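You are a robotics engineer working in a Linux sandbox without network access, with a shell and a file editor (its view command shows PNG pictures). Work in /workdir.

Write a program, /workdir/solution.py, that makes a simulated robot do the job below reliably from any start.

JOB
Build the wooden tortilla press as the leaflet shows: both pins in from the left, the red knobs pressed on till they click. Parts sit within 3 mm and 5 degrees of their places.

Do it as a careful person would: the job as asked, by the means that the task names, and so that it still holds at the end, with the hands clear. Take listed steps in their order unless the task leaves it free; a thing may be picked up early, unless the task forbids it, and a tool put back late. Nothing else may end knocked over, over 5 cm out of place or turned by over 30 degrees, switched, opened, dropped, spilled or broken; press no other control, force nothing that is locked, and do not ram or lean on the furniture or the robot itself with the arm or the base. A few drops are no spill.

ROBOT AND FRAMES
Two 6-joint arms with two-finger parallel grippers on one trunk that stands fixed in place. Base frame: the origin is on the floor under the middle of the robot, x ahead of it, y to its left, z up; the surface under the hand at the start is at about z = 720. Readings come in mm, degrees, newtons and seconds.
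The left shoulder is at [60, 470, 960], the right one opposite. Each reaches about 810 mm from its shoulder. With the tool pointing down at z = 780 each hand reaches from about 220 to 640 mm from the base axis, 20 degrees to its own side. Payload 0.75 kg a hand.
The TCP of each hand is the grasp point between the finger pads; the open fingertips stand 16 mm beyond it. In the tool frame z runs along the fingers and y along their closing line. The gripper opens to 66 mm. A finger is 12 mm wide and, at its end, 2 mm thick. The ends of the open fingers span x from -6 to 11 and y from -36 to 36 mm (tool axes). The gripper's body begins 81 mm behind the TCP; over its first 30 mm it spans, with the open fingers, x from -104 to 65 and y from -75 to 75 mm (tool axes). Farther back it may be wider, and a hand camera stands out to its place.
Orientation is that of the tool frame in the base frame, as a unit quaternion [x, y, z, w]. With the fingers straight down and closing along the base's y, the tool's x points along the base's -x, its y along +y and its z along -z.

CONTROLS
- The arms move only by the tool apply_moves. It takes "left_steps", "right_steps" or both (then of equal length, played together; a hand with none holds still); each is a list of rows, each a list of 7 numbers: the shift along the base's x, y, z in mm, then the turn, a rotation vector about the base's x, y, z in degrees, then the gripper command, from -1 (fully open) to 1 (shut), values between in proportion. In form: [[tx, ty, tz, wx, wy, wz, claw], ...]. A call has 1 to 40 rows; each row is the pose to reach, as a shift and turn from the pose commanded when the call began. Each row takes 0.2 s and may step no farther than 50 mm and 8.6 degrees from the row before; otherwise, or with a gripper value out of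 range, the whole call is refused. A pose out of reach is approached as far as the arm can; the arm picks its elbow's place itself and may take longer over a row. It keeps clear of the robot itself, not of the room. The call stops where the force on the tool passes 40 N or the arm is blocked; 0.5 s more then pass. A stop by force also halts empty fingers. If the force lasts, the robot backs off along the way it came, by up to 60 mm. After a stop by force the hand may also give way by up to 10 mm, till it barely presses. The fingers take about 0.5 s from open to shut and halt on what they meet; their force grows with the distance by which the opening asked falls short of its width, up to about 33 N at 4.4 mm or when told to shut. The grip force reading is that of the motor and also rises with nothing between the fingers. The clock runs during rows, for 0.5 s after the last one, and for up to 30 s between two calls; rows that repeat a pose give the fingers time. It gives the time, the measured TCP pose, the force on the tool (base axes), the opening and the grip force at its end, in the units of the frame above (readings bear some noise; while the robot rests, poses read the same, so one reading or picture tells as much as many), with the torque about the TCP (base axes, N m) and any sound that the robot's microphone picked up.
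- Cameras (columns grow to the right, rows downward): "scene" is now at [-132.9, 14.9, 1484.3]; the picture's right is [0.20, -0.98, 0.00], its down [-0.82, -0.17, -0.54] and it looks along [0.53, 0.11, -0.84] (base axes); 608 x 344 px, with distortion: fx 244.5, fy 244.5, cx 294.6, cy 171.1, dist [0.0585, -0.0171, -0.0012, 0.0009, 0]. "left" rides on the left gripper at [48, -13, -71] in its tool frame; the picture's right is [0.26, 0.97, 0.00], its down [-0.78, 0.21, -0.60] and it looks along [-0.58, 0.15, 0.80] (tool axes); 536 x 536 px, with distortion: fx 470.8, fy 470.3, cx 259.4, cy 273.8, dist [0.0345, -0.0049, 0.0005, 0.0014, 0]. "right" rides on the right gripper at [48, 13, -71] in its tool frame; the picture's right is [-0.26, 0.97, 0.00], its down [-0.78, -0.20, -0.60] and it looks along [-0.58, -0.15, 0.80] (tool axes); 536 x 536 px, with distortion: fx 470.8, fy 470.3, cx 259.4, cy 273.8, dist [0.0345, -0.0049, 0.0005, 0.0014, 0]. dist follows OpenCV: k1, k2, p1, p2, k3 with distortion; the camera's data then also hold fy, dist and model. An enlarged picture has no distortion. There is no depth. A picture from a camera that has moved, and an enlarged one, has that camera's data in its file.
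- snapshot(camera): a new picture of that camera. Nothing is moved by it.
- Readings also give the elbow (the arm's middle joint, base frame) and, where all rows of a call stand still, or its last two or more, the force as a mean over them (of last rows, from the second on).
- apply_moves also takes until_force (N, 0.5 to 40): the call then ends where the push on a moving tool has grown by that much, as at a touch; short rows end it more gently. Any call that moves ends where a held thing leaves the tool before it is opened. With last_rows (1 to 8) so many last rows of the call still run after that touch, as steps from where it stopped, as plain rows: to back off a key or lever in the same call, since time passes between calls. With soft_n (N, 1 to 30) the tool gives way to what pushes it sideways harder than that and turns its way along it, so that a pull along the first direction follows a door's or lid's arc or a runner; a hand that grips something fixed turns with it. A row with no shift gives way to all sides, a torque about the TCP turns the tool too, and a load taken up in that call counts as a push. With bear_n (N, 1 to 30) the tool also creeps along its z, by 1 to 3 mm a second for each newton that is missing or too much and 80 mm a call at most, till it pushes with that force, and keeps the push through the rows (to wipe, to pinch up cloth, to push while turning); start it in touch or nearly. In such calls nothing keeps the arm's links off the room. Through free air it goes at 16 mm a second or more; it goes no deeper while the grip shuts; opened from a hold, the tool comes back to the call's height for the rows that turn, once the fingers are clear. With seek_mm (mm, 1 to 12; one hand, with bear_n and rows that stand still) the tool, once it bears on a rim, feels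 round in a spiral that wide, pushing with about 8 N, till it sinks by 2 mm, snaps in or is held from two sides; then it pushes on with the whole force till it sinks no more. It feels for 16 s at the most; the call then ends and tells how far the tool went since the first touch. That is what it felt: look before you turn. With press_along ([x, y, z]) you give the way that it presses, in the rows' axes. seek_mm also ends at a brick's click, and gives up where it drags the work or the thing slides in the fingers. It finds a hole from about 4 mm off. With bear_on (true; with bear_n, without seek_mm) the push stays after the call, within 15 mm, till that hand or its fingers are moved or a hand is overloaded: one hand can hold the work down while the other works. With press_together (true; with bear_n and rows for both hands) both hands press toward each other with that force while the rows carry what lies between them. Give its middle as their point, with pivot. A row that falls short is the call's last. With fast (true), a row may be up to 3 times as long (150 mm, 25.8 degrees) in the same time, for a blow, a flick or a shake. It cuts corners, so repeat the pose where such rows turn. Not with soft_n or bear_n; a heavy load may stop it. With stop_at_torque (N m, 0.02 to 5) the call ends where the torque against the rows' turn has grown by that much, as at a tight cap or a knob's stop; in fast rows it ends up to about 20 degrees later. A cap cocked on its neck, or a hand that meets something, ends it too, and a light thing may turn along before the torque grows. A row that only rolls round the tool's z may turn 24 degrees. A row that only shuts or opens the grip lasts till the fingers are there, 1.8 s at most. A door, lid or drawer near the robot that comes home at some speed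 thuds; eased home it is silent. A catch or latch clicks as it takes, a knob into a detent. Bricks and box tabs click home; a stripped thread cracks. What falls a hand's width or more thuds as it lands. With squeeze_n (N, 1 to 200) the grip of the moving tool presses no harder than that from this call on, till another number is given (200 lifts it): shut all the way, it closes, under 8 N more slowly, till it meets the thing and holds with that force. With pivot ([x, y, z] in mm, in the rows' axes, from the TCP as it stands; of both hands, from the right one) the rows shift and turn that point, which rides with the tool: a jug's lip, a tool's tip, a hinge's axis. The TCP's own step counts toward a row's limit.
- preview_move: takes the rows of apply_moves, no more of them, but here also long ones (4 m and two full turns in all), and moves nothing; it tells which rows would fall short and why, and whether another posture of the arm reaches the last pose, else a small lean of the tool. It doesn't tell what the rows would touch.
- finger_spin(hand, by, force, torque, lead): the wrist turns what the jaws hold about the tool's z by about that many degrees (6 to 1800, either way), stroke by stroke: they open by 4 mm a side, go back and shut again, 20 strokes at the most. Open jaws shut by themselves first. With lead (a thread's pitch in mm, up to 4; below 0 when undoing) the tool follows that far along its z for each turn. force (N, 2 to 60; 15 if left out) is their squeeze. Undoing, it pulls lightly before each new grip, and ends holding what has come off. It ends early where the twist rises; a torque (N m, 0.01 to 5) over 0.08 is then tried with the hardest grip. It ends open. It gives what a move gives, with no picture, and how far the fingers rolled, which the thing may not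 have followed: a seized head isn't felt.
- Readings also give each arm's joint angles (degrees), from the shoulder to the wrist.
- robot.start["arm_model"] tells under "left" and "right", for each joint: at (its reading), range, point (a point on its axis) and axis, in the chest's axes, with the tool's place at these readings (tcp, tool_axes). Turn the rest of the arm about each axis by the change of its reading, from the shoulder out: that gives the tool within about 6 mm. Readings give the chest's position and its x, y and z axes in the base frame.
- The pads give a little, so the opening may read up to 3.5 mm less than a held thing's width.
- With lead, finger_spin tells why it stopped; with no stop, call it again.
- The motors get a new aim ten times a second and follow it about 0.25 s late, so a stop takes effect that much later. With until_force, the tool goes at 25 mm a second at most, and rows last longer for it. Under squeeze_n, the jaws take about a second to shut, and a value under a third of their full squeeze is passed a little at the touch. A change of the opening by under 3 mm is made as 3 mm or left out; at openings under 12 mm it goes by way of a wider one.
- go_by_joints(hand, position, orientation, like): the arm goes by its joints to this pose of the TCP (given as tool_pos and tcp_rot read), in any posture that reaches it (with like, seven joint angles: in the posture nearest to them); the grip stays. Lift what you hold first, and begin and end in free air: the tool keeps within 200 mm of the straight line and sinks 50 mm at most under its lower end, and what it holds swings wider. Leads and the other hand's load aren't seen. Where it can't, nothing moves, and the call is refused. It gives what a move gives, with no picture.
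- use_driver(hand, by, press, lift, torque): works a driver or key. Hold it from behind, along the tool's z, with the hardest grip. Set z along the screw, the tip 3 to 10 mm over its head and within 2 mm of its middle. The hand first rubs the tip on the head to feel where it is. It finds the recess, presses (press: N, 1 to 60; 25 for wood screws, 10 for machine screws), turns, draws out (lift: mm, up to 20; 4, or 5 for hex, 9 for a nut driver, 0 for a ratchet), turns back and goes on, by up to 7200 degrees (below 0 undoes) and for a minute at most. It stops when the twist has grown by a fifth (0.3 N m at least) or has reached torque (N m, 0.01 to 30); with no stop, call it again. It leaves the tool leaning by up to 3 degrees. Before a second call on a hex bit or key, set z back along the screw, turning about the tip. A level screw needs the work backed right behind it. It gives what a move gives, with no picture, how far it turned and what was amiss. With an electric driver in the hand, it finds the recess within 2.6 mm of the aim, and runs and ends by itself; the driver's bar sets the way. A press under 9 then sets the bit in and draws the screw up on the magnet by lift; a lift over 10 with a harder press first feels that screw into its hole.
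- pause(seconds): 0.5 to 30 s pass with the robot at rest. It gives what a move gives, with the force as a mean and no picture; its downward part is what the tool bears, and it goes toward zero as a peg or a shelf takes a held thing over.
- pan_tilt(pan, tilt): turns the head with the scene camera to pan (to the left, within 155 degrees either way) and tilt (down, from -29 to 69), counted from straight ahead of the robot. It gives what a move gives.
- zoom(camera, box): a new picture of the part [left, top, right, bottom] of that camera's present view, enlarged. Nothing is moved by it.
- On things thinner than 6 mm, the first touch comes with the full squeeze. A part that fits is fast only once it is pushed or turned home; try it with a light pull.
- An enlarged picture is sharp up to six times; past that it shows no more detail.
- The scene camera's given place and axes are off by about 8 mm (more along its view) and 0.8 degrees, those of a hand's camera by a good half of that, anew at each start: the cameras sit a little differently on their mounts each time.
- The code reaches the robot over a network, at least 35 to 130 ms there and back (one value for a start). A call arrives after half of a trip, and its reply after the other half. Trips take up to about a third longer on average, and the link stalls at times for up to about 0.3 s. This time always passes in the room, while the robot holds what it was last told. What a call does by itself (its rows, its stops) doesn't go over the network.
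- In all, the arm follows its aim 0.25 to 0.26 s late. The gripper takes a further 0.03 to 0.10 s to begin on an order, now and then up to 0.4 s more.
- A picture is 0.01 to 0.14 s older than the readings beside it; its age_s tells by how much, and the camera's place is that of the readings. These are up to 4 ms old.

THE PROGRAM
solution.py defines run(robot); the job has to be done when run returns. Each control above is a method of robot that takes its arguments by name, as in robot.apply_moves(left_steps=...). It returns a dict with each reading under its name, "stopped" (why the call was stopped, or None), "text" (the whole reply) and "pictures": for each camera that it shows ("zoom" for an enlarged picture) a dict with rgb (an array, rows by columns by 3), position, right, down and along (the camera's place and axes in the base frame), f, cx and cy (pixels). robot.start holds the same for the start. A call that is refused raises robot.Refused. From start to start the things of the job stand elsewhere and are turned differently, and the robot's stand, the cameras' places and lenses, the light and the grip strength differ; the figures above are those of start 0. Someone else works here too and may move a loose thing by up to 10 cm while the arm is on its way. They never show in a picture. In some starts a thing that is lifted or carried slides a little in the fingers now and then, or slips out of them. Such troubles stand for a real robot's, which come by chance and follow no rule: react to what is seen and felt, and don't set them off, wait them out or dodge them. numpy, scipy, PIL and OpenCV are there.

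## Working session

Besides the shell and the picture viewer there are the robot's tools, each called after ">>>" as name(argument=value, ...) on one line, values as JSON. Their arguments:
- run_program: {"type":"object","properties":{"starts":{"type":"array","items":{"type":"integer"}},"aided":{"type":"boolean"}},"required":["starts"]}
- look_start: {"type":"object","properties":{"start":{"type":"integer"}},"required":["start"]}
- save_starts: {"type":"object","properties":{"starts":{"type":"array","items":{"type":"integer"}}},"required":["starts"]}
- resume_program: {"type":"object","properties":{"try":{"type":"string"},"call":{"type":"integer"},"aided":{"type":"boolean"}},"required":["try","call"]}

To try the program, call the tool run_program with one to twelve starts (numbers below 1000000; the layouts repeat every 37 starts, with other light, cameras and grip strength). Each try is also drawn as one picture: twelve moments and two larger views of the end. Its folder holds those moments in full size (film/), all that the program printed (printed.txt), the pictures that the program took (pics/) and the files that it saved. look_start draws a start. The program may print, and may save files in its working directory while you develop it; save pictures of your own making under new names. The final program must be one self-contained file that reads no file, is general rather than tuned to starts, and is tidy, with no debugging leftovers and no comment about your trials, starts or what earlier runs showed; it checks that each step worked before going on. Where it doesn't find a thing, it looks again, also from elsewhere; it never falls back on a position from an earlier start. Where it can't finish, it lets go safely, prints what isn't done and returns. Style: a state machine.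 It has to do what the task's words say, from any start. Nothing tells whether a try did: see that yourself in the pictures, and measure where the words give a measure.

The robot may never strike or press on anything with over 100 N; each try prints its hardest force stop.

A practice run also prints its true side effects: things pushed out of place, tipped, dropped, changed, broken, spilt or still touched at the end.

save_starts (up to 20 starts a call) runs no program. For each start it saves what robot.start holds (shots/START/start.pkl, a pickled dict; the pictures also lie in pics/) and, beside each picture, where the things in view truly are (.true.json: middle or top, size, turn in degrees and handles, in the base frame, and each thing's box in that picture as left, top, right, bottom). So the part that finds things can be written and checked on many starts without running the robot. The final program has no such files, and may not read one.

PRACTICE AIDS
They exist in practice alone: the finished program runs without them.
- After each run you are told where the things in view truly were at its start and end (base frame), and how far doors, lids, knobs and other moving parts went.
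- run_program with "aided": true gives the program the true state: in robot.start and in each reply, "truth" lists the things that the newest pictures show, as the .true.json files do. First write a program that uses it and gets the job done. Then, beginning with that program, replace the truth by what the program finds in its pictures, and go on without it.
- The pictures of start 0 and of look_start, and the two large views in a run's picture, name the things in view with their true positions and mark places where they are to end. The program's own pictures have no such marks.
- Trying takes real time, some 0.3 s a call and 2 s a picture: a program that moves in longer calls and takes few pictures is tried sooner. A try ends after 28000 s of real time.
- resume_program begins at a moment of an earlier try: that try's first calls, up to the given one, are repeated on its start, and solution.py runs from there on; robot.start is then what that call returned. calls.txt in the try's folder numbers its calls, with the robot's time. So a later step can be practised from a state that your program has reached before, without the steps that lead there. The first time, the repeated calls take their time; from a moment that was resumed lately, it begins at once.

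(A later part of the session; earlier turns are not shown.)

```bash
cd /workdir; cat dev/show.sh; cut -c1-230 runs/022_start1/dev.txt | head -230
```

```text
#!/bin/bash
# show.sh RUN from to : condensed log
awk -v a=${2:-0} -v b=${3:-99999} '$1>=a && $1<=b' /workdir/runs/$(printf %03d $1)_*/dev.txt | grep -v "${4:- look 0\| look 1\|   base \[}" | sed 's/  */ /g; s/\[ /[/g' | cut -c1-${5:-190}
 430     0 ===== mate lever 1 cpu 0
 432     0 look 0432_001 board 0.91 base 0.93 lid 0.94 lever 0.77 knob 0.90 knob 0.79 bar 1.00 block 0.89 block 0.93 pin 0.81 finger 0.75 finger 0.55 | l 0.1/0.0 r 0.4/0.2 cpu 0.5
 432     0   base [-209.7   -3.5   28.7] [-0.  -5.3  1.8] ends [[-326.6, -7.2, -10.3], [-87.7, 0.3, 12.0]]
 432     0   watch True nose [ 201.2 -197.4  -53.6] ang 6.0 sd [0.6 0.3 0.7 0.4 0.2 0.2] F [ -0.6  -0.5 -10. ] gap 23.3
 433   618   travel r [371.    5.6 870. ] miss 1.2 0.5 q [ 63.  40.  64. -17.  68.  68.]
 433   618   settle r 0 calls miss [ 0.2 -0.1 -1.3] ang 0.5 F [2.1 3.4 6.3]
 435   618 look 0435_002 board 0.96 base 0.96 lid 0.95 lever 0.65 bar 0.99 post 0.95 post 0.99 finger 0.74 finger 0.58 | l 0.2/0.0 r 1.1/0.5 cpu 0.5
 435   618   base [-209.7   -3.5   28.7] [-0.  -5.3  1.8] ends [[-326.5, -7.2, -10.3], [-87.7, 0.3, 12.0]]
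 435   618   watch True nose [-2.4 -0.3 56.8] ang 0.9 sd [0.4 0.2 0.7 0.5 0.2 0.1] F [2.1 3.4 6.3] gap 23.3
 437   621   settle r 2 calls miss [-0.3  0.2  0.2] ang 0.5 F [-0.9 -3.9  3. ]
 439   621 look 0439_003 board 0.96 base 0.95 lid 0.92 lever 0.66 bar 0.90 post 0.99 post 0.99 finger 0.72 finger 0.61 | l 0.0/0.0 r 0.2/0.1 cpu 0.5
 439   621   base [-209.7   -3.5   28.7] [-0.1 -5.3  1.8] ends [[-326.5, -7.2, -10.3], [-87.7, 0.2, 11.9]]
 439   621   watch True nose [-0.   0.1 32.6] ang 0.9 sd [0.4 0.2 0.6 0.4 0.2 0.1] F [-0.9 -3.9  3. ] gap 23.3
 441   624   settle r 2 calls miss [-0.  -0.7 -0.2] ang 0.8 F [0.6 5.4 5.8]
 442   626   press 1 calls r miss [-0.2  2.5  4.1] F [ -9.9 -19.6   1.7]
 444   626 look 0444_004 board 0.94 base 0.94 lid 0.86 lever 0.63 bar 0.83 post 0.97 post 1.00 block 0.94 finger 0.66 finger 0.61 | l 0.0/0.0 r 0.3/0.1 cpu 0.5
 444   626   base [-209.7   -3.6   28.8] [-0.  -5.3  1.8] ends [[-326.5, -7.3, -10.3], [-87.7, 0.1, 12.0]]
 444   626   watch True nose [-0.  -0.9 15. ] ang 0.8 sd [0.4 0.3 0.7 0.4 0.2 0.1] F [ -9.9 -19.6   1.7] gap 23.3
 447   630   settle r 3 calls miss [0.3 0.2 1.9] ang 0.2 F [10.1 17.7 -4.7]
 449   633   press 2 calls r miss [ 0.2 -0.3 -0.7] F [-0.2  2.6  8.4]
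 451   633 look 0451_005 board 0.95 base 0.95 lid 0.93 lever 0.70 bar 0.81 post 0.94 post 1.00 block 0.95 finger 0.66 finger 0.59 | l 0.0/0.0 r 0.4/0.0 cpu 0.4
 451   633   base [-209.7   -3.5   28.8] [-0.  -5.3  1.8] ends [[-326.6, -7.2, -10.1], [-87.7, 0.2, 12.0]]
 451   633   watch True nose [-0.2 -0.9 17. ] ang 6.5 sd [0.4 0.3 0.7 0.4 0.2 0.1] F [-0.2  2.6  8.4] gap 23.3
 454   637   settle r 3 calls miss [1.2 0.5 2.2] ang 0.4 F [ -5.9 -10.6   3.4]
 458   642   press 4 calls r miss [ 0.3  0.3 -0.5] F [-0.1  7.  15.3]
 460   642 look 0460_006 board 0.95 base 0.96 lid 0.95 lever 0.72 bar 1.00 post 0.94 post 0.96 block 0.80 finger 0.68 finger 0.57 | l 0.1/0.0 r 0.1/0.2 cpu 0.4
 460   642   base [-209.6   -3.2   28.8] [-0.  -5.2  1.8] ends [[-326.5, -7.0, -10.0], [-87.6, 0.6, 11.8]]
 460   642   watch True nose [ 0.3 -0.6  2.2] ang 1.0 sd [0.4 0.3 0.7 0.4 0.2 0.1] F [-0.1  7.  15.3] gap 23.3
 461   644   grip r 38 -> 38.5
 463   644 look 0463_007 board 0.97 base 0.97 lid 0.99 lever 0.97 bar 0.89 post 0.95 post 0.94 | l 0.0/0.0 r 0.0/0.0 cpu 0.2
 463   644   base [-209.8   -3.4   28.8] [-0.  -5.2  1.8] ends [[-326.7, -7.1, -10.1], [-87.8, 0.4, 11.8]]
 464   646   grip r 0 -> 30.8
 466   648   settle r 2 calls miss [-0.3  0.  -0.2] ang 0.4 F [0.5 4.7 7.9]
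 467   649   grip r 38 -> 37.6
 469   649 look 0469_008 board 0.81 base 0.81 lid 0.57 lever 0.76 knob 0.98 knob 0.46 bar 0.33 post 0.98 post 0.99 block 0.89 block 0.59 pin 0.92 finger 0.97 finger 0.56 | l 0.0/0.0 r 0.7/0.1 cpu 0.5
 469   649   base [-209.8   -3.8   28.7] [-0.  -5.2  1.7] ends [[-326.7, -7.3, -10.0], [-87.8, -0.2, 11.6]]
 472   652 look 0472_009 board 0.83 base 0.81 lid 0.54 lever 0.68 knob 0.89 knob 0.70 bar 0.81 post 0.91 post 0.98 block 0.94 block 0.91 pin 0.88 pin 0.89 finger 0.98 finger 0.80 | l 0.0/0.0 r 0.4/0.2 cpu 0.5
 472   652   base [-209.7   -3.7   28.7] [-0.1 -5.3  1.7] ends [[-326.6, -7.4, -10.2], [-87.7, -0.1, 11.8]]
 472   652   released [ 0.6 -2.  65.2] [-0.  -0.  -0.7]
 472   652 ===== next_step lever 1 cpu 6
 472   652   placed lever [ 0.6 -2.  65.2] [-0.  -0.  -0.7] misfit [-0.1  0.9  0.7]
 472   652 ===== pick lever pin 1 cpu 6
 472   652   plan pin [627.7 193.3 743.1] left cost 1.8+1.1 z [0.26, 0.0, -0.97] open 36 tip [ 0.   8.  -5.5]
 473   666   travel r [ 326.4 -470.3  976.8] miss 3.2 1.8 q [  1. -17. 121.  -1.  75.   1.]
 474   671   travel l [614.9 244.9 761.8] miss 10.8 1.6 q [ 25.  54.  59.  -8.  56. -59.]
 476   671 look 0476_010 board 0.81 base 0.74 lid 0.62 lever 0.45 knob 0.89 bar 1.00 block 0.94 block 0.71 pin 0.79 pin 0.82 finger 0.84 finger 0.96 | l 0.6/0.3 r 0.4/0.0 cpu 0.3
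 480   677   settle l 4 calls miss [ 0.7 -0.3  0.3] ang 0.7 F [ 7.1 -4.3 -7.1]
 483   682   settle l 2 calls miss [-0.7  0.2 -0.1] ang 0.3 F [-20.9   9.9   5. ]
 484   683   grip l 0 -> 20.7
 485   685 ===== mate lever pin 1 cpu 14
 487   685 look 0487_011 board 0.82 base 0.76 lid 0.60 lever 0.48 knob 0.94 knob 0.58 block 0.92 block 0.76 pin 0.82 pin 0.84 finger 0.82 finger 0.97 | l 0.4/0.2 r 0.1/0.0 cpu 0.4
 487   685   base [-209.8   -3.8   28.5] [-0.1 -5.1  1.7] ends [[-326.7, -7.4, -10.1], [-87.8, -0.1, 11.4]]
 487   685   watch True nose [356.2 178.9 -68.1] ang 3.5 sd [0.5 0.4 0.7 0.3 0.7 0.3] F [-0.4  0.1 -9. ] gap 20.7
 488   694   travel r [271.8 -51.9 858.4] miss 9.4 1.2 q [ 43.  23. 119.  88.  48. -11.]
 491   694 look 0491_012 board 0.85 base 0.84 lid 0.56 lever 0.88 knob 0.83 bar 0.95 post 0.95 post 0.98 block 0.96 block 0.83 pin 0.81 pin 0.73 finger 0.80 finger 0.97 | l 0.5/0.1 r 2.2/0.7 cpu 0.6
 491   694   base [-209.6   -3.7   28.6] [-0.1 -5.2  1.7] ends [[-326.6, -7.3, -10.1], [-87.7, -0.1, 11.5]]
 495   700   settle r 3 calls miss [1.  0.5 0.6] ang 0.7 F [-7.8 -5.5  1.2]
 498   700 look 0498_013 board 0.87 base 0.86 lid 0.62 lever 0.85 knob 0.87 bar 0.98 post 0.95 post 0.98 block 0.96 block 0.86 pin 0.83 pin 0.76 finger 0.82 finger 0.96 | l 0.2/0.1 r 0.7/0.1 cpu 0.7
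 498   700   base [-209.6   -3.7   28.6] [-0.1 -5.2  1.7] ends [[-326.5, -7.3, -10.2], [-87.6, -0.1, 11.6]]
 500   704   press 2 calls r miss [-0.5 -0.8 -0.2] F [ 5.3  4.4 -5.9]
 501   708   travel l [267.7 176.4 808. ] miss 4.3 0.7 q [ 56.  13. 123.  -3.  37. -28.]
 502   710   settle l 1 calls miss [ 0.5 -0.6  0.3] ang 0.3 F [-3.3  6.4  3.9]
 504   710 look 0504_014 board 0.83 base 0.83 lid 0.57 lever 0.94 knob 0.92 bar 0.94 post 0.88 post 0.99 block 0.97 block 0.71 pin 0.80 pin 0.80 finger 0.79 finger 0.97 | l 0.9/0.2 r 0.1/0.0 cpu 0.5
 504   710   base [-209.8   -3.6   28.7] [-0.1 -5.2  1.7] ends [[-326.7, -7.3, -10.1], [-87.8, -0.0, 11.7]]
 504   710   watch True nose [  0.5 125.9  -0.1] ang 0.3 sd [0.3 0.4 0.6 0.3 0.7 0.2] F [-3.3  6.4  3.9] gap 20.7
 507   715   settle l 3 calls miss [-0.  -0.4  1.1] ang 0.6 F [ 1.6 -2.6  5.9]
 509   715 look 0509_015 board 0.84 base 0.84 lid 0.59 lever 0.96 knob 0.83 bar 0.95 post 0.89 post 0.94 block 0.93 block 0.71 pin 0.81 pin 0.74 finger 0.75 finger 0.98 | l 0.2/0.1 r 0.0/0.0 cpu 0.6
 509   715   base [-209.8   -3.6   28.7] [-0.1 -5.2  1.7] ends [[-326.8, -7.2, -10.0], [-87.8, -0.0, 11.7]]
 509   715   watch True nose [  0.3 103.3  -0.9] ang 0.4 sd [0.3 0.4 0.6 0.3 0.7 0.2] F [ 1.6 -2.6  5.9] gap 20.7
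 510   717   settle l 1 calls miss [ 0.1 -0.  -0.3] ang 0.2 F [ 2.9 -3.5 -9.8]
 511   718   press 1 calls l miss [ 0.4 -0.1  0.7] F [-5.3 12.7  2. ]
 512   720   press 1 calls l miss [ 1.1  0.8 -0.4] F [-6.9 13.3  0.8]
 514   722   press 2 calls l miss [ 0.9  1.7 -0.7] F [  4.1  -5.9 -10.2]
 516   722 look 0516_016 board 0.86 base 0.87 lid 0.84 lever 0.88 knob 0.91 bar 0.90 post 0.97 post 0.73 block 1.00 block 0.70 pin 0.87 pin 0.77 finger 0.81 finger 0.96 | l 0.5/0.1 r 0.1/0.0 cpu 0.4
 516   722   base [-210.1   -3.5   28.9] [-0.1 -5.2  1.8] ends [[-327.0, -7.3, -9.8], [-88.1, 0.2, 11.7]]
 516   722   watch True nose [-0.7 79.4  4.8] ang 3.0 sd [0.4 0.4 0.6 0.4 0.7 0.2] F [  4.1  -5.9 -10.2] gap 20.7
 517   724   press 1 calls l miss [0.8 0.2 0.4] F [-5.8 12.8  0.3]
 519   727   press 2 calls l miss [ 1.  -4.3  4.1] F [-9.4 26.6  2.3]
 521   727 look 0521_017 board 0.91 base 0.92 lid 0.91 lever 0.94 knob 0.84 bar 0.90 post 0.94 post 0.94 block 0.97 block 0.70 pin 0.84 pin 0.73 finger 0.80 finger 0.97 | l 0.6/0.2 r 0.0/0.0 cpu 0.5
 521   727   base [-210.8   -5.2   28.8] [-0.1 -5.1  2.6] ends [[-327.7, -10.6, -9.8], [-88.9, 0.1, 11.6]]
 521   727   watch True nose [-1.9 69.1 -0.8] ang 3.0 sd [0.4 0.4 0.7 0.4 0.8 0.2] F [-9.4 26.6  2.3] gap 20.7
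 523   731   press 1 calls l miss [ 0.5  0.1 -0.6] F [-6.  12.4  2.4]
 524   732   press 1 calls l miss [ 0.2  0.4 -0.5] F [-6.6 15.3  2.6]
 526   732 look 0526_018 board 0.87 base 0.87 lid 0.93 lever 0.68 knob 0.86 bar 0.75 post 0.98 post 0.92 block 0.93 block 0.70 pin 0.84 pin 0.73 finger 0.85 finger 0.95 | l 0.7/0.2 r 0.0/0.0 cpu 0.5
 526   732   base [-210.9   -4.9   28.7] [-0.1 -5.2  2.7] ends [[-327.8, -10.5, -9.9], [-89.0, 0.7, 11.6]]
 526   732   watch True nose [-0.6 51.7  1.5] ang 2.1 sd [0.4 0.3 0.8 0.4 0.8 0.3] F [-6.6 15.3  2.6] gap 20.7
 527   734   press 1 calls l miss [0.4 0.8 0.1] F [-6.5 14.7  1.8]
 528   736   press 1 calls l miss [ 0.5 -0.8 -0.6] F [-5.6 13.2  4.3]
 529   737   press 1 calls l miss [ 0.8  0.4 -0.5] F [-6.1 16.3  2.5]
 530   739   press 1 calls l miss [ 0.9 -0.1 -1.5] F [-8.  16.5  5.3]
 532   739 look 0532_019 board 0.92 base 0.93 lid 0.93 lever 0.78 knob 0.86 post 1.00 post 0.86 block 0.91 block 0.97 pin 0.72 pin 0.86 finger 0.82 finger 0.98 | l 0.4/0.2 r 0.0/0.0 cpu 0.5
 532   739   base [-210.9   -4.8   28.8] [-0.3 -5.1  2.7] ends [[-327.8, -10.5, -9.8], [-89.0, 0.7, 11.5]]
 532   739   watch True nose [-0.6 18.9  2.4] ang 1.5 sd [0.5 0.3 1.1 0.5 0.8 0.3] F [-8.  16.5  5.3] gap 20.7
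 533   741   press 1 calls l miss [0.2 0.6 0. ] F [-5.9 15.8  1.6]
 535   744   press 2 calls l miss [ 0.5 -4.9  0.8] F [-10.   30.3   8.8]
 537   744 look 0537_020 board 0.94 base 0.94 lid 0.93 lever 0.98 knob 0.88 post 0.88 post 0.93 block 0.96 pin 0.64 pin 0.88 finger 0.84 finger 0.99 | l 0.6/0.1 r 0.0/0.0 cpu 0.5
 537   744   base [-210.9   -5.4   28.7] [-0.1 -5.2  2.8] ends [[-327.7, -11.2, -10.0], [-89.0, 0.4, 11.8]]
 537   744   watch True nose [-0.3  6.   0.1] ang 1.0 sd [0.6 0.3 1.2 0.6 0.8 0.3] F [-10.   30.3   8.8] gap 20.7
 540   748   press 2 calls l miss [ 0.1 -5.5  0.5] F [-10.3  30.8  11.1]
 542   748 look 0542_021 board 0.95 base 0.95 lid 0.93 lever 0.97 knob 0.92 post 0.94 post 0.95 block 0.96 pin 0.65 pin 0.92 finger 0.83 finger 0.98 | l 0.2/0.1 r 0.0/0.0 cpu 0.5
 542   748   base [-210.6   -5.5   28.7] [ 0.  -5.3  2.7] ends [[-327.4, -11.2, -10.3], [-88.7, 0.3, 12.0]]
 542   748   watch True nose [-0.4  5.2 -0.7] ang 1.6 sd [0.6 0.3 1.2 0.6 0.9 0.3] F [-10.3  30.8  11.1] gap 20.7
 546   760   press 2 calls l miss [ 0.4 -4.8  0.1] F [-8.7 27.  11.1]
 548   760 look 0548_022 board 0.95 base 0.95 lid 0.93 lever 0.97 knob 0.85 post 0.93 post 0.96 block 0.95 pin 0.72 pin 0.85 finger 0.84 finger 0.98 | l 0.3/0.1 r 0.0/0.0 cpu 0.5
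 548   760   base [-210.5   -5.7   28.8] [ 0.1 -5.3  2.8] ends [[-327.3, -11.3, -10.1], [-88.6, 0.2, 11.9]]
 548   760   watch True nose [-0.5  5.1  2.4] ang 0.6 sd [0.6 0.3 1.1 0.5 0.9 0.3] F [-8.7 27.  11.1] gap 20.7
 552   771 STOP stopped in row 4 (left hand): the force on the tool passed its limit at 40 N (the readings are from after the stop); the commanded pose is now the mea
 553   772   press 3 calls l miss [-0.  -5.2  0.1] F [-0.9  1.8  6.6]
 555   772 look 0555_023 board 0.95 base 0.95 lid 0.91 lever 0.97 knob 0.87 post 0.95 post 0.96 block 0.94 pin 0.73 pin 0.87 finger 0.84 finger 0.98 | l 0.1/0.1 r 0.0/0.0 cpu 0.5
 555   772   base [-210.3   -5.7   28.8] [ 0.1 -5.3  2.8] ends [[-327.1, -11.5, -10.1], [-88.4, 0.4, 11.9]]
 555   772   watch True nose [-0.3  5.6  1.5] ang 1.0 sd [0.6 0.3 1.2 0.6 0.9 0.3] F [-0.9  1.8  6.6] gap 20.7
 556   774   TROUBLE the pin does not go in
 558   780 ===== next_step lever pin 1 cpu 25
 558   780   placed lever [ 1.9 -1.5 65.1] [-0.   0.  -0.2] misfit [-0.8  0.7  0.3]
 558   780 ===== mate lever pin 2 cpu 25
 559   786   travel r [ 330.4 -474.7  972.5] miss 5.5 1.8 q [ -0. -16. 121.  -0.  74.   1.]
 561   786 look 0561_024 board 0.84 base 0.84 lid 0.93 lever 0.51 knob 0.86 bar 0.98 post 0.85 post 0.70 block 0.95 block 0.77 pin 0.86 pin 0.71 finger 0.81 finger 0.95 | l 0.3/0.3 r 0.0/0.0 cpu 0.4
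 561   786   base [-210.4   -5.6   28.8] [ 0.  -5.2  2.8] ends [[-327.3, -11.4, -9.9], [-88.5, 0.4, 11.8]]
 561   786   watch True nose [ -0.8 126.2   4.3] ang 1.4 sd [0.3 0.3 0.6 0.3 0.9 0.2] F [ 1.8 -5.1 -7.6] gap 20.7
 562   794   travel r [276.1 -56.1 862.6] miss 7.4 0.8 q [ 40.  28. 108.  72.  61.   8.]
 565   794 look 0565_025 board 0.89 base 0.89 lid 0.91 lever 0.76 knob 0.86 bar 0.93 post 0.93 post 0.94 block 0.91 block 0.69 pin 0.84 pin 0.76 finger 0.82 finger 0.93 | l 0.4/0.2 r 0.5/0.1 cpu 0.7
 565   794   base [-210.6   -5.6   28.9] [ 0.1 -5.2  2.8] ends [[-327.4, -11.3, -9.8], [-88.7, 0.2, 11.9]]
 567   798   settle r 1 calls miss [-0.5  0.8 -0.2] ang 0.3 F [-6.5 -6.1  5.3]
 570   798 look 0570_026 board 0.90 base 0.90 lid 0.92 lever 0.84 knob 0.86 bar 0.97 post 0.88 post 0.98 block 0.94 block 0.63 pin 0.90 pin 0.76 finger 0.82 finger 0.95 | l 0.1/0.0 r 0.6/0.1 cpu 0.7
 570   798   base [-210.5   -5.6   28.9] [ 0.  -5.2  2.7] ends [[-327.3, -11.3, -9.8], [-88.6, 0.2, 11.9]]
 572   801   press 2 calls r miss [1.6 1.3 0.7] F [-10.2  -9.8   5.8]
 573   802   travel l [263.1 174.5 804. ] miss 1.9 0.2 q [ 59.  17. 118.  -8.  46. -20.]
 573   802   settle l 0 calls miss [ 0.3 -0.3  1.5] ang 0.2 F [-5.5 10.3  2.1]
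 575   802 look 0575_027 board 0.92 base 0.92 lid 0.91 lever 0.99 knob 0.84 bar 0.94 post 0.93 post 0.92 block 0.87 block 0.83 pin 0.89 pin 0.72 finger 0.83 finger 0.95 | l 0.1/0.0 r 0.0/0.0 cpu 0.4
 575   802   base [-210.6   -5.6   28.9] [ 0.  -5.2  2.7] ends [[-327.4, -11.3, -9.8], [-88.7, 0.2, 11.9]]
 575   802   watch True nose [  0.  125.4  -1.4] ang 0.2 sd [0.3 0.3 0.5 0.3 0.7 0.2] F [-5.5 10.3  2.1] gap 20.7
 576   804   settle l 1 calls miss [0.5 0.1 0.7] ang 0.3 F [-5.3 12.4  0.8]
 578   804 look 0578_028 board 0.90 base 0.90 lid 0.86 lever 0.99 knob 0.90 bar 0.96 post 0.85 post 0.91 block 0.93 block 0.62 pin 0.93 pin 0.75 finger 0.81 finger 0.95 | l 0.2/0.1 r 0.0/0.0 cpu 0.5
 578   804   base [-210.5   -5.7   28.9] [ 0.  -5.2  2.7] ends [[-327.4, -11.3, -9.8], [-88.7, 0.1, 11.8]]
 578   804   watch True nose [ -0.4 103.2  -0.5] ang 0.3 sd [0.2 0.3 0.5 0.3 0.7 0.2] F [-5.3 12.4  0.8] gap 20.7
 581   808   settle l 3 calls miss [-0.  -0.5  0.3] ang 0.3 F [ 2.4 -7.3 -0.1]
 582   810   press 1 calls l miss [-0.4  1.9 -0.1] F [-6.7 12.2  2.1]
 583   811   press 1 calls l miss [-0.6  2.  -0.4] F [-5.6 14.3  1.7]
 584   813   press 1 calls l miss [0.7 1.2 0.2] F [-6.1 14.1  1.2]
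 586   813 look 0586_029 board 0.91 base 0.91 lid 0.91 lever 0.87 knob 0.86 bar 0.92 post 0.94 post 0.90 block 0.95 block 0.81 pin 0.90 pin 0.77 finger 0.78 finger 0.94 | l 0.1/0.1 r 0.0/0.0 cpu 0.5
 586   813   base [-210.5   -5.7   28.9] [ 0.1 -5.2  2.8] ends [[-327.3, -11.4, -9.9], [-88.6, 0.1, 11.9]]
 586   813   watch True nose [-0.9 79.4  0.7] ang 1.3 sd [0.3 0.4 0.6 0.3 0.8 0.2] F [-6.1 14.1  1.2] gap 20.7
 587   815   press 1 calls l miss [-0.2  2.  -0.5] F [-2.2  4.9  3.3]
 588   816   press 1 calls l miss [-0.2  1.3  0. ] F [-5.8 14.   2. ]
 589   818   press 1 calls l miss [-0.4  1.4 -0.2] F [-5.1 14.8  1.9]
 591   818 look 0591_030 board 0.91 base 0.91 lid 0.94 lever 0.90 knob 0.84 bar 0.85 post 0.96 post 0.92 block 0.93 block 0.86 pin 0.86 pin 0.73 finger 0.82 finger 0.96 | l 0.5/0.1 r 0.0/0.0 cpu 0.5
 591   818   base [-210.4   -5.7   28.8] [ 0.  -5.3  2.8] ends [[-327.2, -11.5, -10.1], [-88.5, 0.3, 12.0]]
 591   818   watch True nose [-1.  50.7 -0.3] ang 0.7 sd [0.4 0.3 0.7 0.4 0.8 0.2] F [-5.1 14.8  1.9] gap 20.7
 592   820   press 1 calls l miss [ 0.2  1.4 -0. ] F [-7.4 16.3  1.9]
 593   821   press 1 calls l miss [0.3 1.  0.2] F [-6.7 14.4  1. ]
 594   822   press 1 calls l miss [ 0.5  1.5 -0.1] F [-4.2 12.7  3.7]
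 595   824   press 1 calls l miss [0.8 0.5 0.1] F [-6.3 16.1  2.1]
 597   824 look 0597_031 board 0.91 base 0.91 lid 0.90 lever 0.89 knob 0.87 post 0.90 post 0.84 block 0.94 pin 0.75 pin 0.87 finger 0.87 finger 0.98 | l 0.4/0.2 r 0.0/0.0 cpu 0.4
 597   824   base [-210.6   -5.7   28.9] [-0.  -5.2  2.8] ends [[-327.4, -11.4, -9.8], [-88.7, 0.2, 11.8]]
 597   824   watch True nose [-0.1 18.  -0. ] ang 1.0 sd [0.5 0.3 1.1 0.5 0.8 0.3] F [-6.3 16.1  2.1] gap 20.5
 598   826   press 1 calls l miss [-0.2  0.5 -0.8] F [-5.7 16.8  3.2]
 600   829   press 2 calls l miss [-0.9 -1.7 -0.3] F [-10.8  29.    7.2]
 602   829 look 0602_032 board 0.92 base 0.92 lid 0.92 lever 0.85 knob 0.88 post 0.91 post 0.89 block 0.91 pin 0.72 pin 0.88 finger 0.82 finger 0.97 | l 0.5/0.1 r 0.0/0.0 cpu 0.5
 602   829   base [-210.7   -6.3   29. ] [ 0.1 -5.1  2.8] ends [[-327.6, -12.1, -9.6], [-88.8, -0.3, 11.9]]
 602   829   watch True nose [ 0.3  2.6 -1.3] ang 1.3 sd [0.6 0.3 1.3 0.6 0.8 0.3] F [-10.8  29.    7.2] gap 20.5
 606   834   press 3 calls l miss [-0.2 -2.   0.2] F [-10.3  30.1   5.3]
 608   834 look 0608_033 board 0.95 base 0.94 lid 0.92 lever 0.87 knob 0.86 post 0.99 post 0.89 block 0.96 pin 0.69 pin 0.86 finger 0.80 finger 0.98 | l 0.4/0.1 r 0.0/0.0 cpu 0.5
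 608   834   base [-210.6   -6.6   29.1] [ 0.1 -5.2  2.9] ends [[-327.4, -12.4, -9.8], [-88.7, -0.5, 12.2]]
 608   834   watch True nose [ 0.1  2.3 -1. ] ang 1.5 sd [0.7 0.3 1.2 0.6 0.9 0.3] F [-10.3  30.1   5.3] gap 20.5
 613   846   press 3 calls l miss [-0.7 -1.5 -0.2] F [-11.5  31.    6.2]
 615   846 look 0615_034 board 0.95 base 0.95 lid 0.92 lever 0.87 knob 0.92 post 0.99 post 0.92 block 0.97 pin 0.75 pin 0.92 finger 0.81 finger 0.98 | l 0.4/0.1 r 0.0/0.0 cpu 0.3
 615   846   base [-210.4   -7.    29.1] [ 0.2 -5.4  2.9] ends [[-327.1, -12.9, -10.0], [-88.4, -0.7, 12.4]]
 615   846   watch True nose [ 0.3  1.9 -0.9] ang 1.5 sd [0.7 0.3 1.2 0.6 0.9 0.4] F [-11.5  31.    6.2] gap 20.5
 621   860   press 4 calls l miss [-0.5 -0.9 -1.3] F [ 4.4 -5.5  3.1]
 623   860 look 0623_035 board 0.95 base 0.95 lid 0.89 lever 0.86 knob 0.87 post 0.98 post 0.96 block 0.96 pin 0.80 pin 0.87 finger 0.83 finger 0.97 | l 0.2/0.1 r 0.0/0.0 cpu 0.4
 623   860   base [-210.4   -7.2   29. ] [ 0.2 -5.4  3. ] ends [[-327.0, -13.3, -10.1], [-88.4, -0.8, 12.4]]
 623   860   watch True nose [ 0.5  1.3 -0.5] ang 1.3 sd [0.7 0.3 1.2 0.6 0.9 0.4] F [ 4.4 -5.5  3.1] gap 20.5
 624   861   grip l 36 -> 36.3
 627   863 look 0627_036 board 0.81 base 0.82 lid 0.73 lever 0.51 knob 0.95 bar 1.00 post 0.85 post 0.84 block 0.96 pin 0.49 pin 0.95 finger 0.80 finger 0.89 | l 1.2/0.1 r 0.1/0.0 cpu 0.3
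 627   863   base [-210.5   -6.7   29.1] [ 0.1 -5.4  3.1] ends [[-327.1, -12.9, -10.2], [-88.6, -0.2, 12.6]]
 627   863   released [-100.2   44.5   66.2] [1.2 0.3 1.3]
 628   866 ===== next_step lever pin 2 cpu 35
 628   866   placed lever pin [-100.2   44.5   66.2] [1.2 0.3 1.3] misfit [2.  2.1 1.7]
 628   866 ===== push_home hinge knob 1 cpu 35
 629   871   travel r [ 329.3 -470.8  973.1] miss 2.0 1.5 q [  0. -16. 121.   0.  74.   1.]
 630   880   travel l [468.2  73.4 839.9] miss 2.8 0.3 q [ 28.  39.  92.  78.  50. -11.]
 632   880 look 0632_037 board 0.90 base 0.89 lid 0.92 lever 0.18 knob 0.88 knob 0.89 bar 0.97 post 0.99 post 0.94 block 0.97 block 0.81 pin 0.79 | l 1.7/0.4 r 0.1/0.0 cpu 0.8
 632   880   base [-210.5   -7.1   28.7] [ 0.  -5.3  3. ] ends [[-327.3, -13.3, -10.3], [-88.6, -0.8, 11.9]]
 636   887   settle l 3 calls miss [-0.2 -0.3 -0. ] ang 0.7 F [-2.3  1.7 -8.8]
 638   887 look 0638_038 board 0.90 base 0.90 lid 0.93 lever 0.84 knob 0.91 knob 0.86 bar 1.00 post 0.99 post 0.77 block 0.95 block 0.87 pin 0.83 | l 0.5/0.0 r 0.0/0.0 cpu 0.5
 638   887   base [-210.4   -7.2   28.6] [ 0.  -5.3  3. ] ends [[-327.1, -13.4, -10.5], [-88.5, -0.7, 11.8]]
 640   890   press 2 calls l miss [ 0.2 -0.6  1.8] F [-1.   1.9 -7.7]
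 641   892 ===== next_step hinge knob 1 cpu 39
 641   892   placed lever pin [-100.3   44.5   66.3] [1.2 0.3 1.3] misfit [2.  3.  1.8]
 641   892 ===== push_home hinge knob 2 cpu 39
 642   896   travel l [469.4  74.1 835.6] miss 0.8 0.1 q [ 28.  40.  92.  79.  51. -13.]
 644   896 look 0644_039 board 0.89 base 0.87 lid 0.92 lever 0.72 knob 0.89 knob 0.88 bar 1.00 post 0.99 post 0.92 block 0.96 block 0.83 pin 0.79 | l 0.3/0.1 r 0.0/0.0 cpu 0.5
 644   896   base [-210.4   -7.2   28.5] [ 0.  -5.3  3. ] ends [[-327.1, -13.4, -10.6], [-88.5, -0.8, 11.8]]
 646   900   settle l 1 calls miss [ 0.2  0.1 -1. ] ang 0.2 F [-1.2  1.3 -6.3]
 648   900 look 0648_040 board 0.89 base 0.89 lid 0.92 lever 0.85 knob 0.90 knob 0.84 bar 1.00 post 0.99 post 0.91 block 0.97 block 0.87 pin 0.81 | l 0.3/0.0 r 0.0/0.0 cpu 0.4
 648   900   base [-210.4   -7.2   28.4] [ 0.  -5.4  3. ] ends [[-327.0, -13.4, -10.7], [-88.4, -0.8, 11.8]]
 650   903   press 2 calls l miss [-1.  -0.3 -0.4] F [ 15.9  -5.  -11.6]
 651   905 ===== next_step hinge knob 2 cpu 43
 651   905   placed lever pin [-100.2   44.5   66.3] [1.2 0.3 1.3] misfit [2.  3.3 1.8]
 651   905 ===== push_home hinge knob 3 cpu 43
 652   908   travel l [468.7  73.7 835.1] miss 0.9 0.3 q [ 28.  40.  92.  79.  51. -12.]
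 654   908 look 0654_041 board 0.89 base 0.88 lid 0.93 lever 0.72 knob 0.88 knob 0.86 bar 1.00 post 0.99 post 0.93 block 0.97 block 0.84 pin 0.79 | l 0.3/0.1 r 0.0/0.0 cpu 0.4
 654   908   base [-210.4   -7.2   28.4] [ 0.  -5.4  3. ] ends [[-327.1, -13.4, -10.7], [-88.4, -0.9, 11.7]]
 655   910   settle l 0 calls miss [-0.5 -0.5  0.1] ang 0.2 F [-12.3   7.5   7.6]
 657   910 look 0657_042 board 0.89 base 0.90 lid 0.91 lever 0.84 knob 0.91 knob 0.83 bar 1.00 post 0.99 post 0.98 block 0.97 block 0.87 pin 0.81 | l 0.1/0.1 r 0.0/0.0 cpu 0.5
 657   910   base [-210.3   -7.2   28.4] [ 0.  -5.4  3. ] ends [[-327.0, -13.4, -10.8], [-88.4, -0.9, 11.7]]
 658   913   press 1 calls l miss [-0.7 -0.7  0.5] F [-13.1   7.4   5.9]
 659   915 ===== next_step hinge knob 3 cpu 45
 659   915   placed lever pin [-100.2   44.5   66.3] [1.2 0.3 1.3] misfit [2.  3.4 1.8]
 659   915 ===== push_home hinge knob 4 cpu 45
 659   915 stopped by request
```

View /workdir/runs/022_start1/film.png

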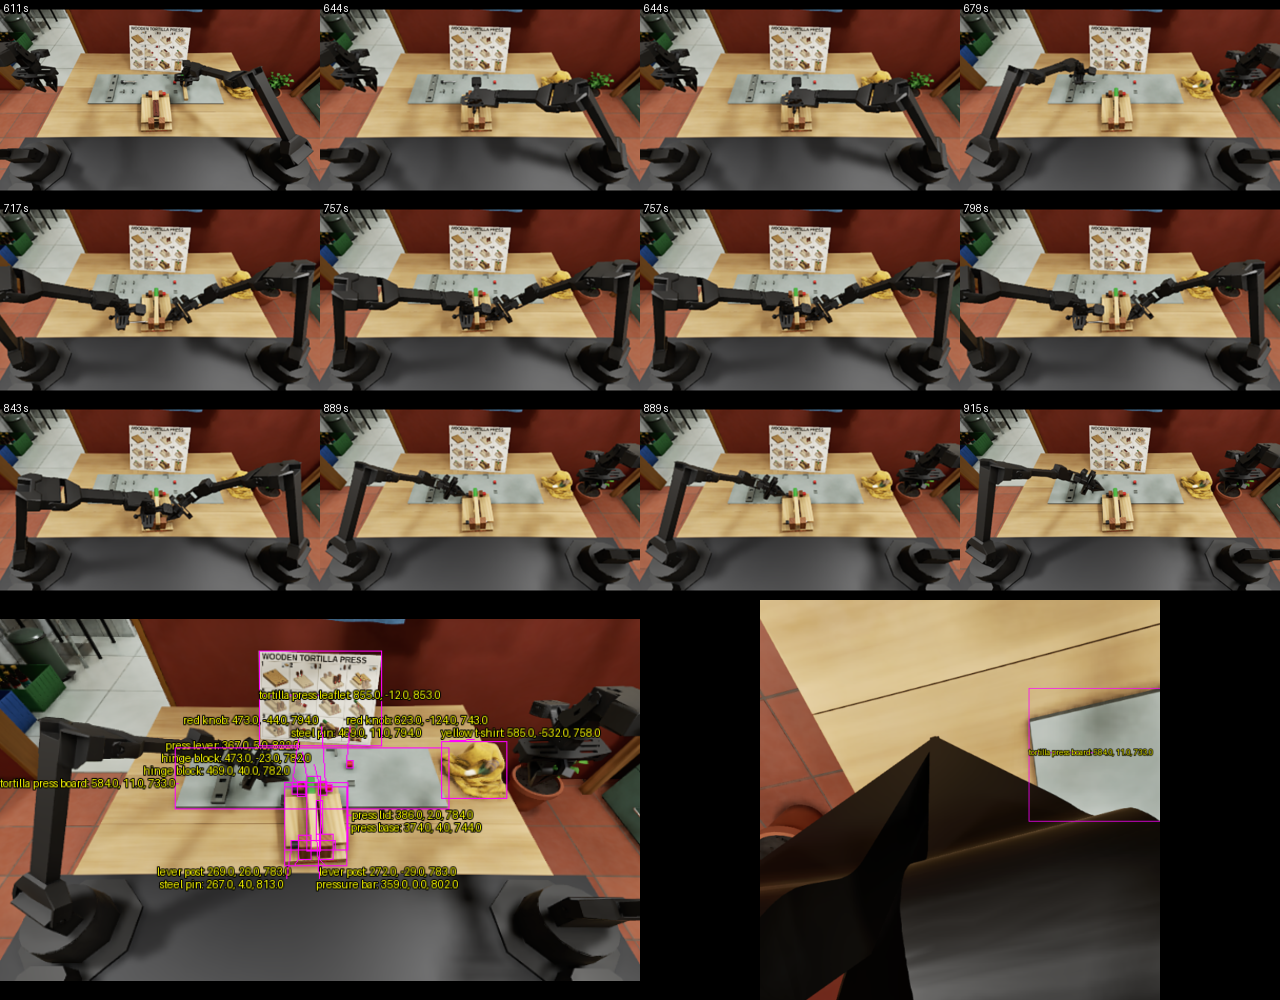

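```bash
cd /workdir; cat src/b_shapes.py; cat dev/crops.py dev/sol.py; ls runs/022_start1/ov | tr '\n' ' '
```

```text
# ------------------------------------------------------------------------------------------------ shapes

class Shape:
    """Samples along a thing's edges, and the convex solids that it is made of.

    A sample has a point, a tangent, the normals of the two faces that meet there and a rounding radius. Samples
    without normals lie on a cylinder's axis and stand for its outline. Drawn lines are samples marked as ridges.
    """

    def __init__(self, step=2.0):
        self.step, self.rows, self.solids, self.corners = step, [], [], []

    def line(self, a, b, face1=0 * X, face2=0 * X, radius=0.0):
        a, b = np.array(a, float), np.array(b, float)
        count = max(2, int(round(length(b - a) / self.step)))
        for share in (np.arange(count) + 0.5) / count:
            self.rows.append([*(a + share * (b - a)), *unit(b - a), *face1, *face2, radius, 0])
        return self

    def solid(self, corners, normals, radius=0.0):
        corners, normals = np.array(corners, float), unit(np.array(normals, float))
        centre = corners.mean(axis=0)
        self.corners += list(corners)
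        self.solids.append((normals, (corners @ normals.T).max(axis=0), centre, length(corners - centre).max(), radius))
        return self

    def bulk(self, low, high, radius=0.0):
        """A box that hides and obstructs, but whose edges are not looked for."""
        return self.solid(list(itertools.product(*zip(low, high))), [*AXES, *-AXES], radius)

    def box(self, low, high, radius=0.0, without=()):
        """A box; `without` names faces, as their normals, whose edges are left out."""
        bounds = {-1: np.array(low, float) + radius, 1: np.array(high, float) - radius}
        for a, u, v in itertools.product(range(3), (-1, 1), (-1, 1)):
            b, c = (a + 1) % 3, (a + 2) % 3
            if not any(u * face[b] > 0 or v * face[c] > 0 for face in without):
                ends = np.zeros((2, 3))
                ends[:, a], ends[:, b], ends[:, c] = (low[a] + 1, high[a] - 1), bounds[u][b], bounds[v][c]
                self.line(*ends, u * AXES[b], v * AXES[c], radius)
        return self.bulk(low, high, radius)

    def rectangle(self, centre, half1, half2, normal):
        corners = [np.add(centre, u * half1 + v * half2) for u, v in ((-1, -1), (1, -1), (1, 1), (-1, 1))]
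        for a, b in zip(corners, corners[1:] + corners[:1]):
            self.line(a, b, normal, normal)
        return self

    def ring(self, centre, normal, radius, rim=False, ridge=False):
        across = np.roll(np.abs(normal), 1)
        count = int(2 * np.pi * radius / (self.step if rim or ridge else 1.0))
        for angle in (np.arange(count) + 0.5) * 2 * np.pi / count:
            out = across * np.cos(angle) + np.cross(normal, across) * np.sin(angle)
            self.rows.append([*np.add(centre, radius * out), *np.cross(normal, out), *normal, *(out if rim else normal), 0, ridge])
        return self

    def cylinder(self, a, b, radius, rims=(True, True)):
        a, b = np.array(a, float), np.array(b, float)
        axis = unit(b - a).round()
        self.line(a, b, radius=radius).line(b, a, radius=radius)
        for end, normal, wanted in zip((a, b), (-axis, axis), rims):
            if wanted:
                self.ring(end, normal, radius, rim=True)
        across, angles = np.roll(np.abs(axis), 1), np.arange(12) * np.pi / 6
        around = np.outer(np.cos(angles), across) + np.outer(np.sin(angles), np.cross(axis, across))
        return self.solid([*(a + radius * around), *(b + radius * around)], [*around, axis, -axis], 0.1 * radius)

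    def wedge(self, tip, root):
        """The solid between two quadrangles, with its edges at the tip and along the sides."""
        tip, root = np.array(tip, float), np.array(root, float)
        corners = np.vstack([tip, root])
        faces = unit(np.cross(np.roll(tip, -1, axis=0) - tip, root - tip))
        faces *= np.sign(np.sum(faces * (tip - corners.mean(axis=0)), axis=1))[:, None]
        for i in range(4):
            self.line(tip[i], root[i], faces[i - 1], faces[i]).line(tip[i], tip[(i + 1) % 4], faces[i], Z)
        return self.solid(corners, [*faces, Z, -Z])

    def finish(self):
        rows = np.array(self.rows, float).reshape(-1, 14)
        self.points, self.tangents, self.face1, self.face2 = np.split(rows[:, :12], 4, axis=1)
        self.radii, self.ridges = rows[:, 12], rows[:, 13] > 0
        self.outward = self.face1 + self.face2
        self.skin = np.vstack([(self.points + unit(self.outward) * self.radii[:, None])[::2], self.corners])
        self.middle = (self.skin.min(axis=0) + self.skin.max(axis=0)) / 2
        self.size = length(self.skin - self.middle).max()
        return self

    def contour(self, eye):
        """Where the edges appear from a viewpoint, and which of them face it."""
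        sight = unit(eye - self.points)
        facing1, facing2 = np.sum(sight * self.face1, axis=1), np.sum(sight * self.face2, axis=1)
        offset = unit(np.cross(self.tangents, sight))
        offset *= np.where(np.sum(offset * self.outward, axis=1) < 0, -1, 1)[:, None]
        inner = (facing1 > 0) & (facing2 > 0)
        offset[inner] = unit(self.outward[inner])
        return self.points + offset * self.radii[:, None], ~self.outward.any(axis=1) | (np.maximum(facing1, facing2) > 0.1)

    def hides(self, eye, points, margin=0.0):
        """Which points are hidden from the viewpoint by the solids, grown by a margin."""
        hidden, rays = np.zeros(len(points), bool), eye - points
        for normals, bounds, centre, size, radius in self.solids:
            share = np.clip(np.sum((centre - points) * rays, axis=1) / np.sum(rays * rays, axis=1), 0, 1)
            near = np.flatnonzero(length(points + share[:, None] * rays - centre) < size + margin)
            if len(near):
                rate = rays[near] @ normals.T
                rate[np.abs(rate) < 1e-9] = 1e-9
                cross = (bounds + margin - 0.1 - 0.45 * radius - points[near] @ normals.T) / rate
                hidden[near] |= np.where(rate > 0, cross, 1).min(axis=1).clip(max=1) > np.where(rate < 0, cross, 0).max(axis=1).clip(min=0)
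        return hidden

    def cast(self, origins, rays):
        """How far along each ray the first solid begins."""
        origins, rays = np.broadcast_arrays(origins, rays)
        depth = np.full(len(rays), np.inf)
        for normals, bounds, centre, size, _ in self.solids:
            near = np.flatnonzero(length(np.cross(rays, centre - origins)) < size)
            rate = rays[near] @ normals.T
            rate[np.abs(rate) < 1e-9] = 1e-9
            cross = (bounds - origins[near] @ normals.T) / rate
            enter, leave = np.where(rate < 0, cross, -np.inf).max(axis=1), np.where(rate > 0, cross, np.inf).min(axis=1)
            hit = (enter < leave) & (enter > 0)
            depth[near[hit]] = np.minimum(depth[near[hit]], enter[hit])
        return depth

    def gap(self, points):
        """About how far the nearest of the points is from the solids; below zero if it is inside."""
        if not len(points):
            return np.inf
        return min((points @ normals.T - bounds).max(axis=1).min() for normals, bounds, *_ in self.solids)


# The board's origin lies on its top under the middle of the base, and the base's in the middle of its own top.
TABLE_Z, BOARD_THICKNESS, BASE_THICKNESS, BRACKET_HEIGHT, TENON = 720.0, 9.0, 28.0, 8.0, 14.0
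FAR_MORTISE, NEAR_MORTISE = np.array([100.0, 31.5, 0.0]), np.array([-100.0, 27.5, 0.0])
BLOCK_HOLE, POST_HOLE, LID_HOLE, LEVER_HOLE = 28.2 * Z, 64.5 * Z, np.array([84.2, 0, 28.2]), -101.0 * X
PIN_LENGTH, PIN_HEAD, KNOB_LENGTH = 98.0, 14.0, 19.0
FINGERTIP, WIDE_OPEN = np.array([2.8, 0.0, 16.0]), 66.0
STOCK = {"lid": [(0.7, -330.3, 0)], "lever": [(1, -195, 12)], "knob": [(40, -125.5, 14), (-40, -125.5, 14)],
         "bar": [], "post": [(-100, 295, 14), (-34, 295, 14)], "block": [(34, 295, 14), (100, 295, 14)],
         "pin": [(40, 226, 16), (-40, 226, 16)]}


def board_shape():
    shape = Shape(5.0).box((-135, -430, -BOARD_THICKNESS), (135, 430, 0), without=[-Z])
    shape.box((-125, 273, 0), (125, 317, 12), without=[-Z])
    shape.bulk((-420, -700, -60), (330, 700, -BOARD_THICKNESS))
    shape.step = 3.0
    for sx, sy in itertools.product((-1, 1), (-1, 1)):
        for x, y in ((121, 56), (91, 86)):
            low, high = np.sort([[sx * x, sy * y, 0], [sx * 131, sy * 96, BRACKET_HEIGHT]], axis=0)
            shape.box(low, high, without=[-Z])
    for x, y, z in STOCK["pin"]:
        for dx, dy in itertools.product((-8.5, 8.5), (-16, -76)):
            shape.bulk((x + dx - 3, y + dy - 3, 0), (x + dx + 3, y + dy + 3, z))
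    for x, y, z in STOCK["knob"]:
        for low, high in (((-14, -21), (-9.5, 2)), ((9.5, -21), (14, 2)), ((-10, -23), (10, -20))):
            shape.bulk((x + low[0], y + low[1], 0), (x + high[0], y + high[1], 8))
    return shape


def base_shape():
    shape = Shape(3.0).box((-120, -85, -BASE_THICKNESS), (120, 85, 0), without=[-Z])
    shape.rectangle((-120.2, 0, -13.6), 60 * Y, 2.9 * Z, -X)
    shape.ring(0.3 * Z, Z, 62, ridge=True).ring(0.3 * Z, Z, 36, ridge=True)
    shape.step = 1.5
    for side in (-1, 1):
        shape.rectangle(FAR_MORTISE * (1, side, 1), 11.5 * X, 6.5 * Y, Z)
        shape.rectangle(NEAR_MORTISE * (1, side, 1), 7.5 * X, 10.5 * Y, Z)
    return shape


def upright_shape(half, height, hole, tenon):
    """A hinge block or lever post, with the origin in the middle of its shoulder."""
    shape = Shape().box((-16, -half, 0), (16, half, height), 1.2)
    shape.box((-tenon[0], -tenon[1], 1.5 - TENON), (*tenon, 0), without=[Z, -Z])
    shape.rectangle(-TENON * Z, (tenon[0] - 1.5) * X, (tenon[1] - 1.5) * Y, -Z)
    return shape.ring(hole + half * Y, Y, 5.7).ring(hole - half * Y, -Y, 5.7)


def lid_shape():
    shape = Shape(3.0).box((-97.5, -85, 0), (66.6, 85, 17.6), 1.7).box((-89.4, -20, 17.6), (97.7, 20, 37.8), 1.7)
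    for x in (-60, 10):
        shape.cylinder((x, 0, 37.8), (x, 0, 47), 3.75, (True, False))
    return shape.ring(LID_HOLE + 20 * Y, Y, 5.5).ring(LID_HOLE - 20 * Y, -Y, 5.5)


def lever_shape():
    shape = Shape(3.0).box((-115, -12, -12), (49.3, 12, 12), 1.9).box((49.3, -12, -12), (115, 12, 12), 5.0, without=[-X])
    return shape.ring(LEVER_HOLE + 12 * Y, Y, 6).ring(LEVER_HOLE - 12 * Y, -Y, 6)


def bar_shape():
    shape = Shape().box((-52, -16, -7), (52, 16, 7), 1.2)
    for x, side in itertools.product((-35, 35), (-1, 1)):
        shape.ring((x, 0, 7 * side), side * Z, 4.55)
    return shape


def pin_shape():
    """The origin is under the head, and the tip points along -y."""
    shape = Shape(1.5).cylinder(0 * Y, PIN_HEAD * Y, 11).cylinder(-86 * Y, 0 * Y, 5, (False, False))
    return shape.cylinder(-95 * Y, -88 * Y, 3, (False, False)).bulk((-1.5, -PIN_LENGTH, -1.5), (1.5, -95, 1.5))


def knob_shape():
    """The origin is in the mouth of the hole, which faces +y."""
    shape = Shape(1.5).cylinder(-16 * Y, 0 * Y, 11).ring(-KNOB_LENGTH * Y, -Y, 8, rim=True).ring(0 * Y, Y, 4.1)
    return shape.bulk((-5.5, -KNOB_LENGTH, -5.5), (5.5, -16, 5.5))


def finger_section(back):
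    """The corners of the finger on the tool's +y side, this far back from its tip, with the jaws shut."""
    low, high, inner, outer = -2.1 - 0.348 * back, 7.7 + 0.215 * back, 0.09 * back, 2.2 + 0.4 * back
    return [(x, y, FINGERTIP[2] - back) for x, y in ((low, inner), (high, inner), (high, outer), (low, outer))]


def knuckle_shape():
    shape = Shape(8.0).wedge(finger_section(50), [(-34, 6, -62), (30, 6, -62), (30, 33, -62), (-34, 33, -62)])
    return shape.box((-34, 6, -81), (30, 33, -62))


def palm_shape(side):
    """The gripper's rail, its motor and wrist, the hand camera and the block opposite it."""
    shape = Shape(12.0).box((-30, -75, -111), (30, 75, -81)).box((-35, -30, -225), (35, 30, -111))
    shape.box((47, -13 * side - 12, -105), (72, -13 * side + 12, -73)).box((-104, -25, -160), (-35, 25, -105))
    return shape


SHAPES = {name: shape.finish() for name, shape in {
    "board": board_shape(), "base": base_shape(), "block": upright_shape(11, 44.2, BLOCK_HOLE, (11, 6)),
    "post": upright_shape(15, 80.2, POST_HOLE, (7, 10)), "lid": lid_shape(), "lever": lever_shape(), "bar": bar_shape(),
    "pin": pin_shape(), "knob": knob_shape(),
    "finger": Shape().wedge(finger_section(0), finger_section(50)), "knuckle": knuckle_shape(),
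    "left": palm_shape(1), "right": palm_shape(-1), "forearm": Shape(15.0).box((-FOREARM, -35, -35), (0, 35, 35)),
    "platform": Shape(15.0).box((-60, -620, 775), (180, 620, 838), without=[-X, -Z]),
    "shirt": Shape(15.0).box((-110, -650, -9), (110, -450, 70)),
    "leaflet": Shape(12.0).wedge([(265, -190, 260), (275, -190, 260), (275, 190, 260), (265, 190, 260)],
                                 [(170, -190, -9), (370, -190, -9), (370, 190, -9), (170, 190, -9)])}.items()}

# crops.py RUN tags... : raw views of looks (scene crop enlarged, hand)
from sol import *
ims=[]
for tag in sys.argv[2:]:
    job,views,bodies,a,k,truth=state(sys.argv[1],'_%03d'%int(tag))
    s=cv2.resize(views[0].rgb[30:300,150:460],None,fx=1.5,fy=1.5,interpolation=cv2.INTER_CUBIC)
    h=cv2.resize(views[1].rgb,(405,405),interpolation=cv2.INTER_AREA) if len(views)>1 else np.zeros((405,1,3),np.uint8)
    im=np.hstack([s,h]);cv2.putText(im,tag,(5,20),0,0.7,(0,255,255),2);ims.append(im)
save('/workdir/m.png',ims,2)
"loads the sections of the solution as one module"
import glob,sys,json,cv2,pickle,os,time
_src=''.join(open(f).read() for f in sorted(glob.glob('/workdir/src/[a-y]_*.py')))
if '\nclass Job' not in _src: _src+='\nclass Job: pass\n'
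_dev=open('/workdir/src/z_dev.py').read();_src+=_dev[:_dev.index('_call = Rig.call')]+_dev[_dev.index('def _overlay'):_dev.index('def _montage')]
open('/tmp/_sol.py','w').write(_src)
exec(compile(_src,'/tmp/_sol.py','exec'),globals())
np.set_printoptions(precision=2,suppress=True,linewidth=170)
overlay=_overlay
def load_pic(f):
    j=json.load(open(f[:-4]+'.json'));im=cv2.imread(f)[:,:,::-1].copy()
    if 'dist' in j: im=cv2.undistort(im,np.array([[j['f'],0,j['cx']],[0,j.get('fy',j['f']),j['cy']],[0,0,1]]),np.array(j['dist'],float),None,np.array([[j['f'],0,j['cx']],[0,j['f'],j['cy']],[0,0,1]]))
    j['rgb']=im;return j
def save(f,ims,cols=None):
    if not isinstance(ims,list): ims=[ims]
    cols=cols or len(ims);h=max(i.shape[0] for i in ims);w=max(i.shape[1] for i in ims)
    M=np.zeros((h*((len(ims)+cols-1)//cols),w*cols,3),np.uint8)
    for k,i in enumerate(ims): M[k//cols*h:k//cols*h+i.shape[0],k%cols*w:k%cols*w+i.shape[1]]=i
    cv2.imwrite(f,M[:,:,::-1])
def dots(im,uv,c=(0,0,255)):
    for u in uv: cv2.circle(im,(int(round(u[0]*16)),int(round(u[1]*16))),12,c,-1,cv2.LINE_AA,4)
def rundir(n): return glob.glob('/workdir/runs/%03d_*'%int(n))[0]
def state(n,tag): return pickle.load(open(sorted(glob.glob(rundir(n)+'/st/*%s.pkl'%tag))[0],'rb'))
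def log(n): return [json.loads(l) for l in open(rundir(n)+'/log.jsonl')]
SHAPES['heap']=SHAPES['shirt']
0432_001.jpg 0435_002.jpg 0439_003.jpg 0444_004.jpg 0451_005.jpg 0460_006.jpg 0463_007.jpg 0469_008.jpg 0472_009.jpg 0476_010.jpg 0487_011.jpg 0491_012.jpg 0498_013.jpg 0504_014.jpg 0509_015.jpg 0516_016.jpg 0521_017.jpg 0526_018.jpg 0532_019.jpg 0537_020.jpg 0542_021.jpg 0548_022.jpg 0555_023.jpg 0561_024.jpg 0565_025.jpg 0570_026.jpg 0575_027.jpg 0578_028.jpg 0586_029.jpg 0591_030.jpg 0597_031.jpg 0602_032.jpg 0608_033.jpg 0615_034.jpg 0623_035.jpg 0627_036.jpg 0632_037.jpg 0638_038.jpg 0644_039.jpg 0648_040.jpg 0654_041.jpg 0657_042.jpg 
```

View /workdir/runs/022_start1/ov/0542_021.jpg

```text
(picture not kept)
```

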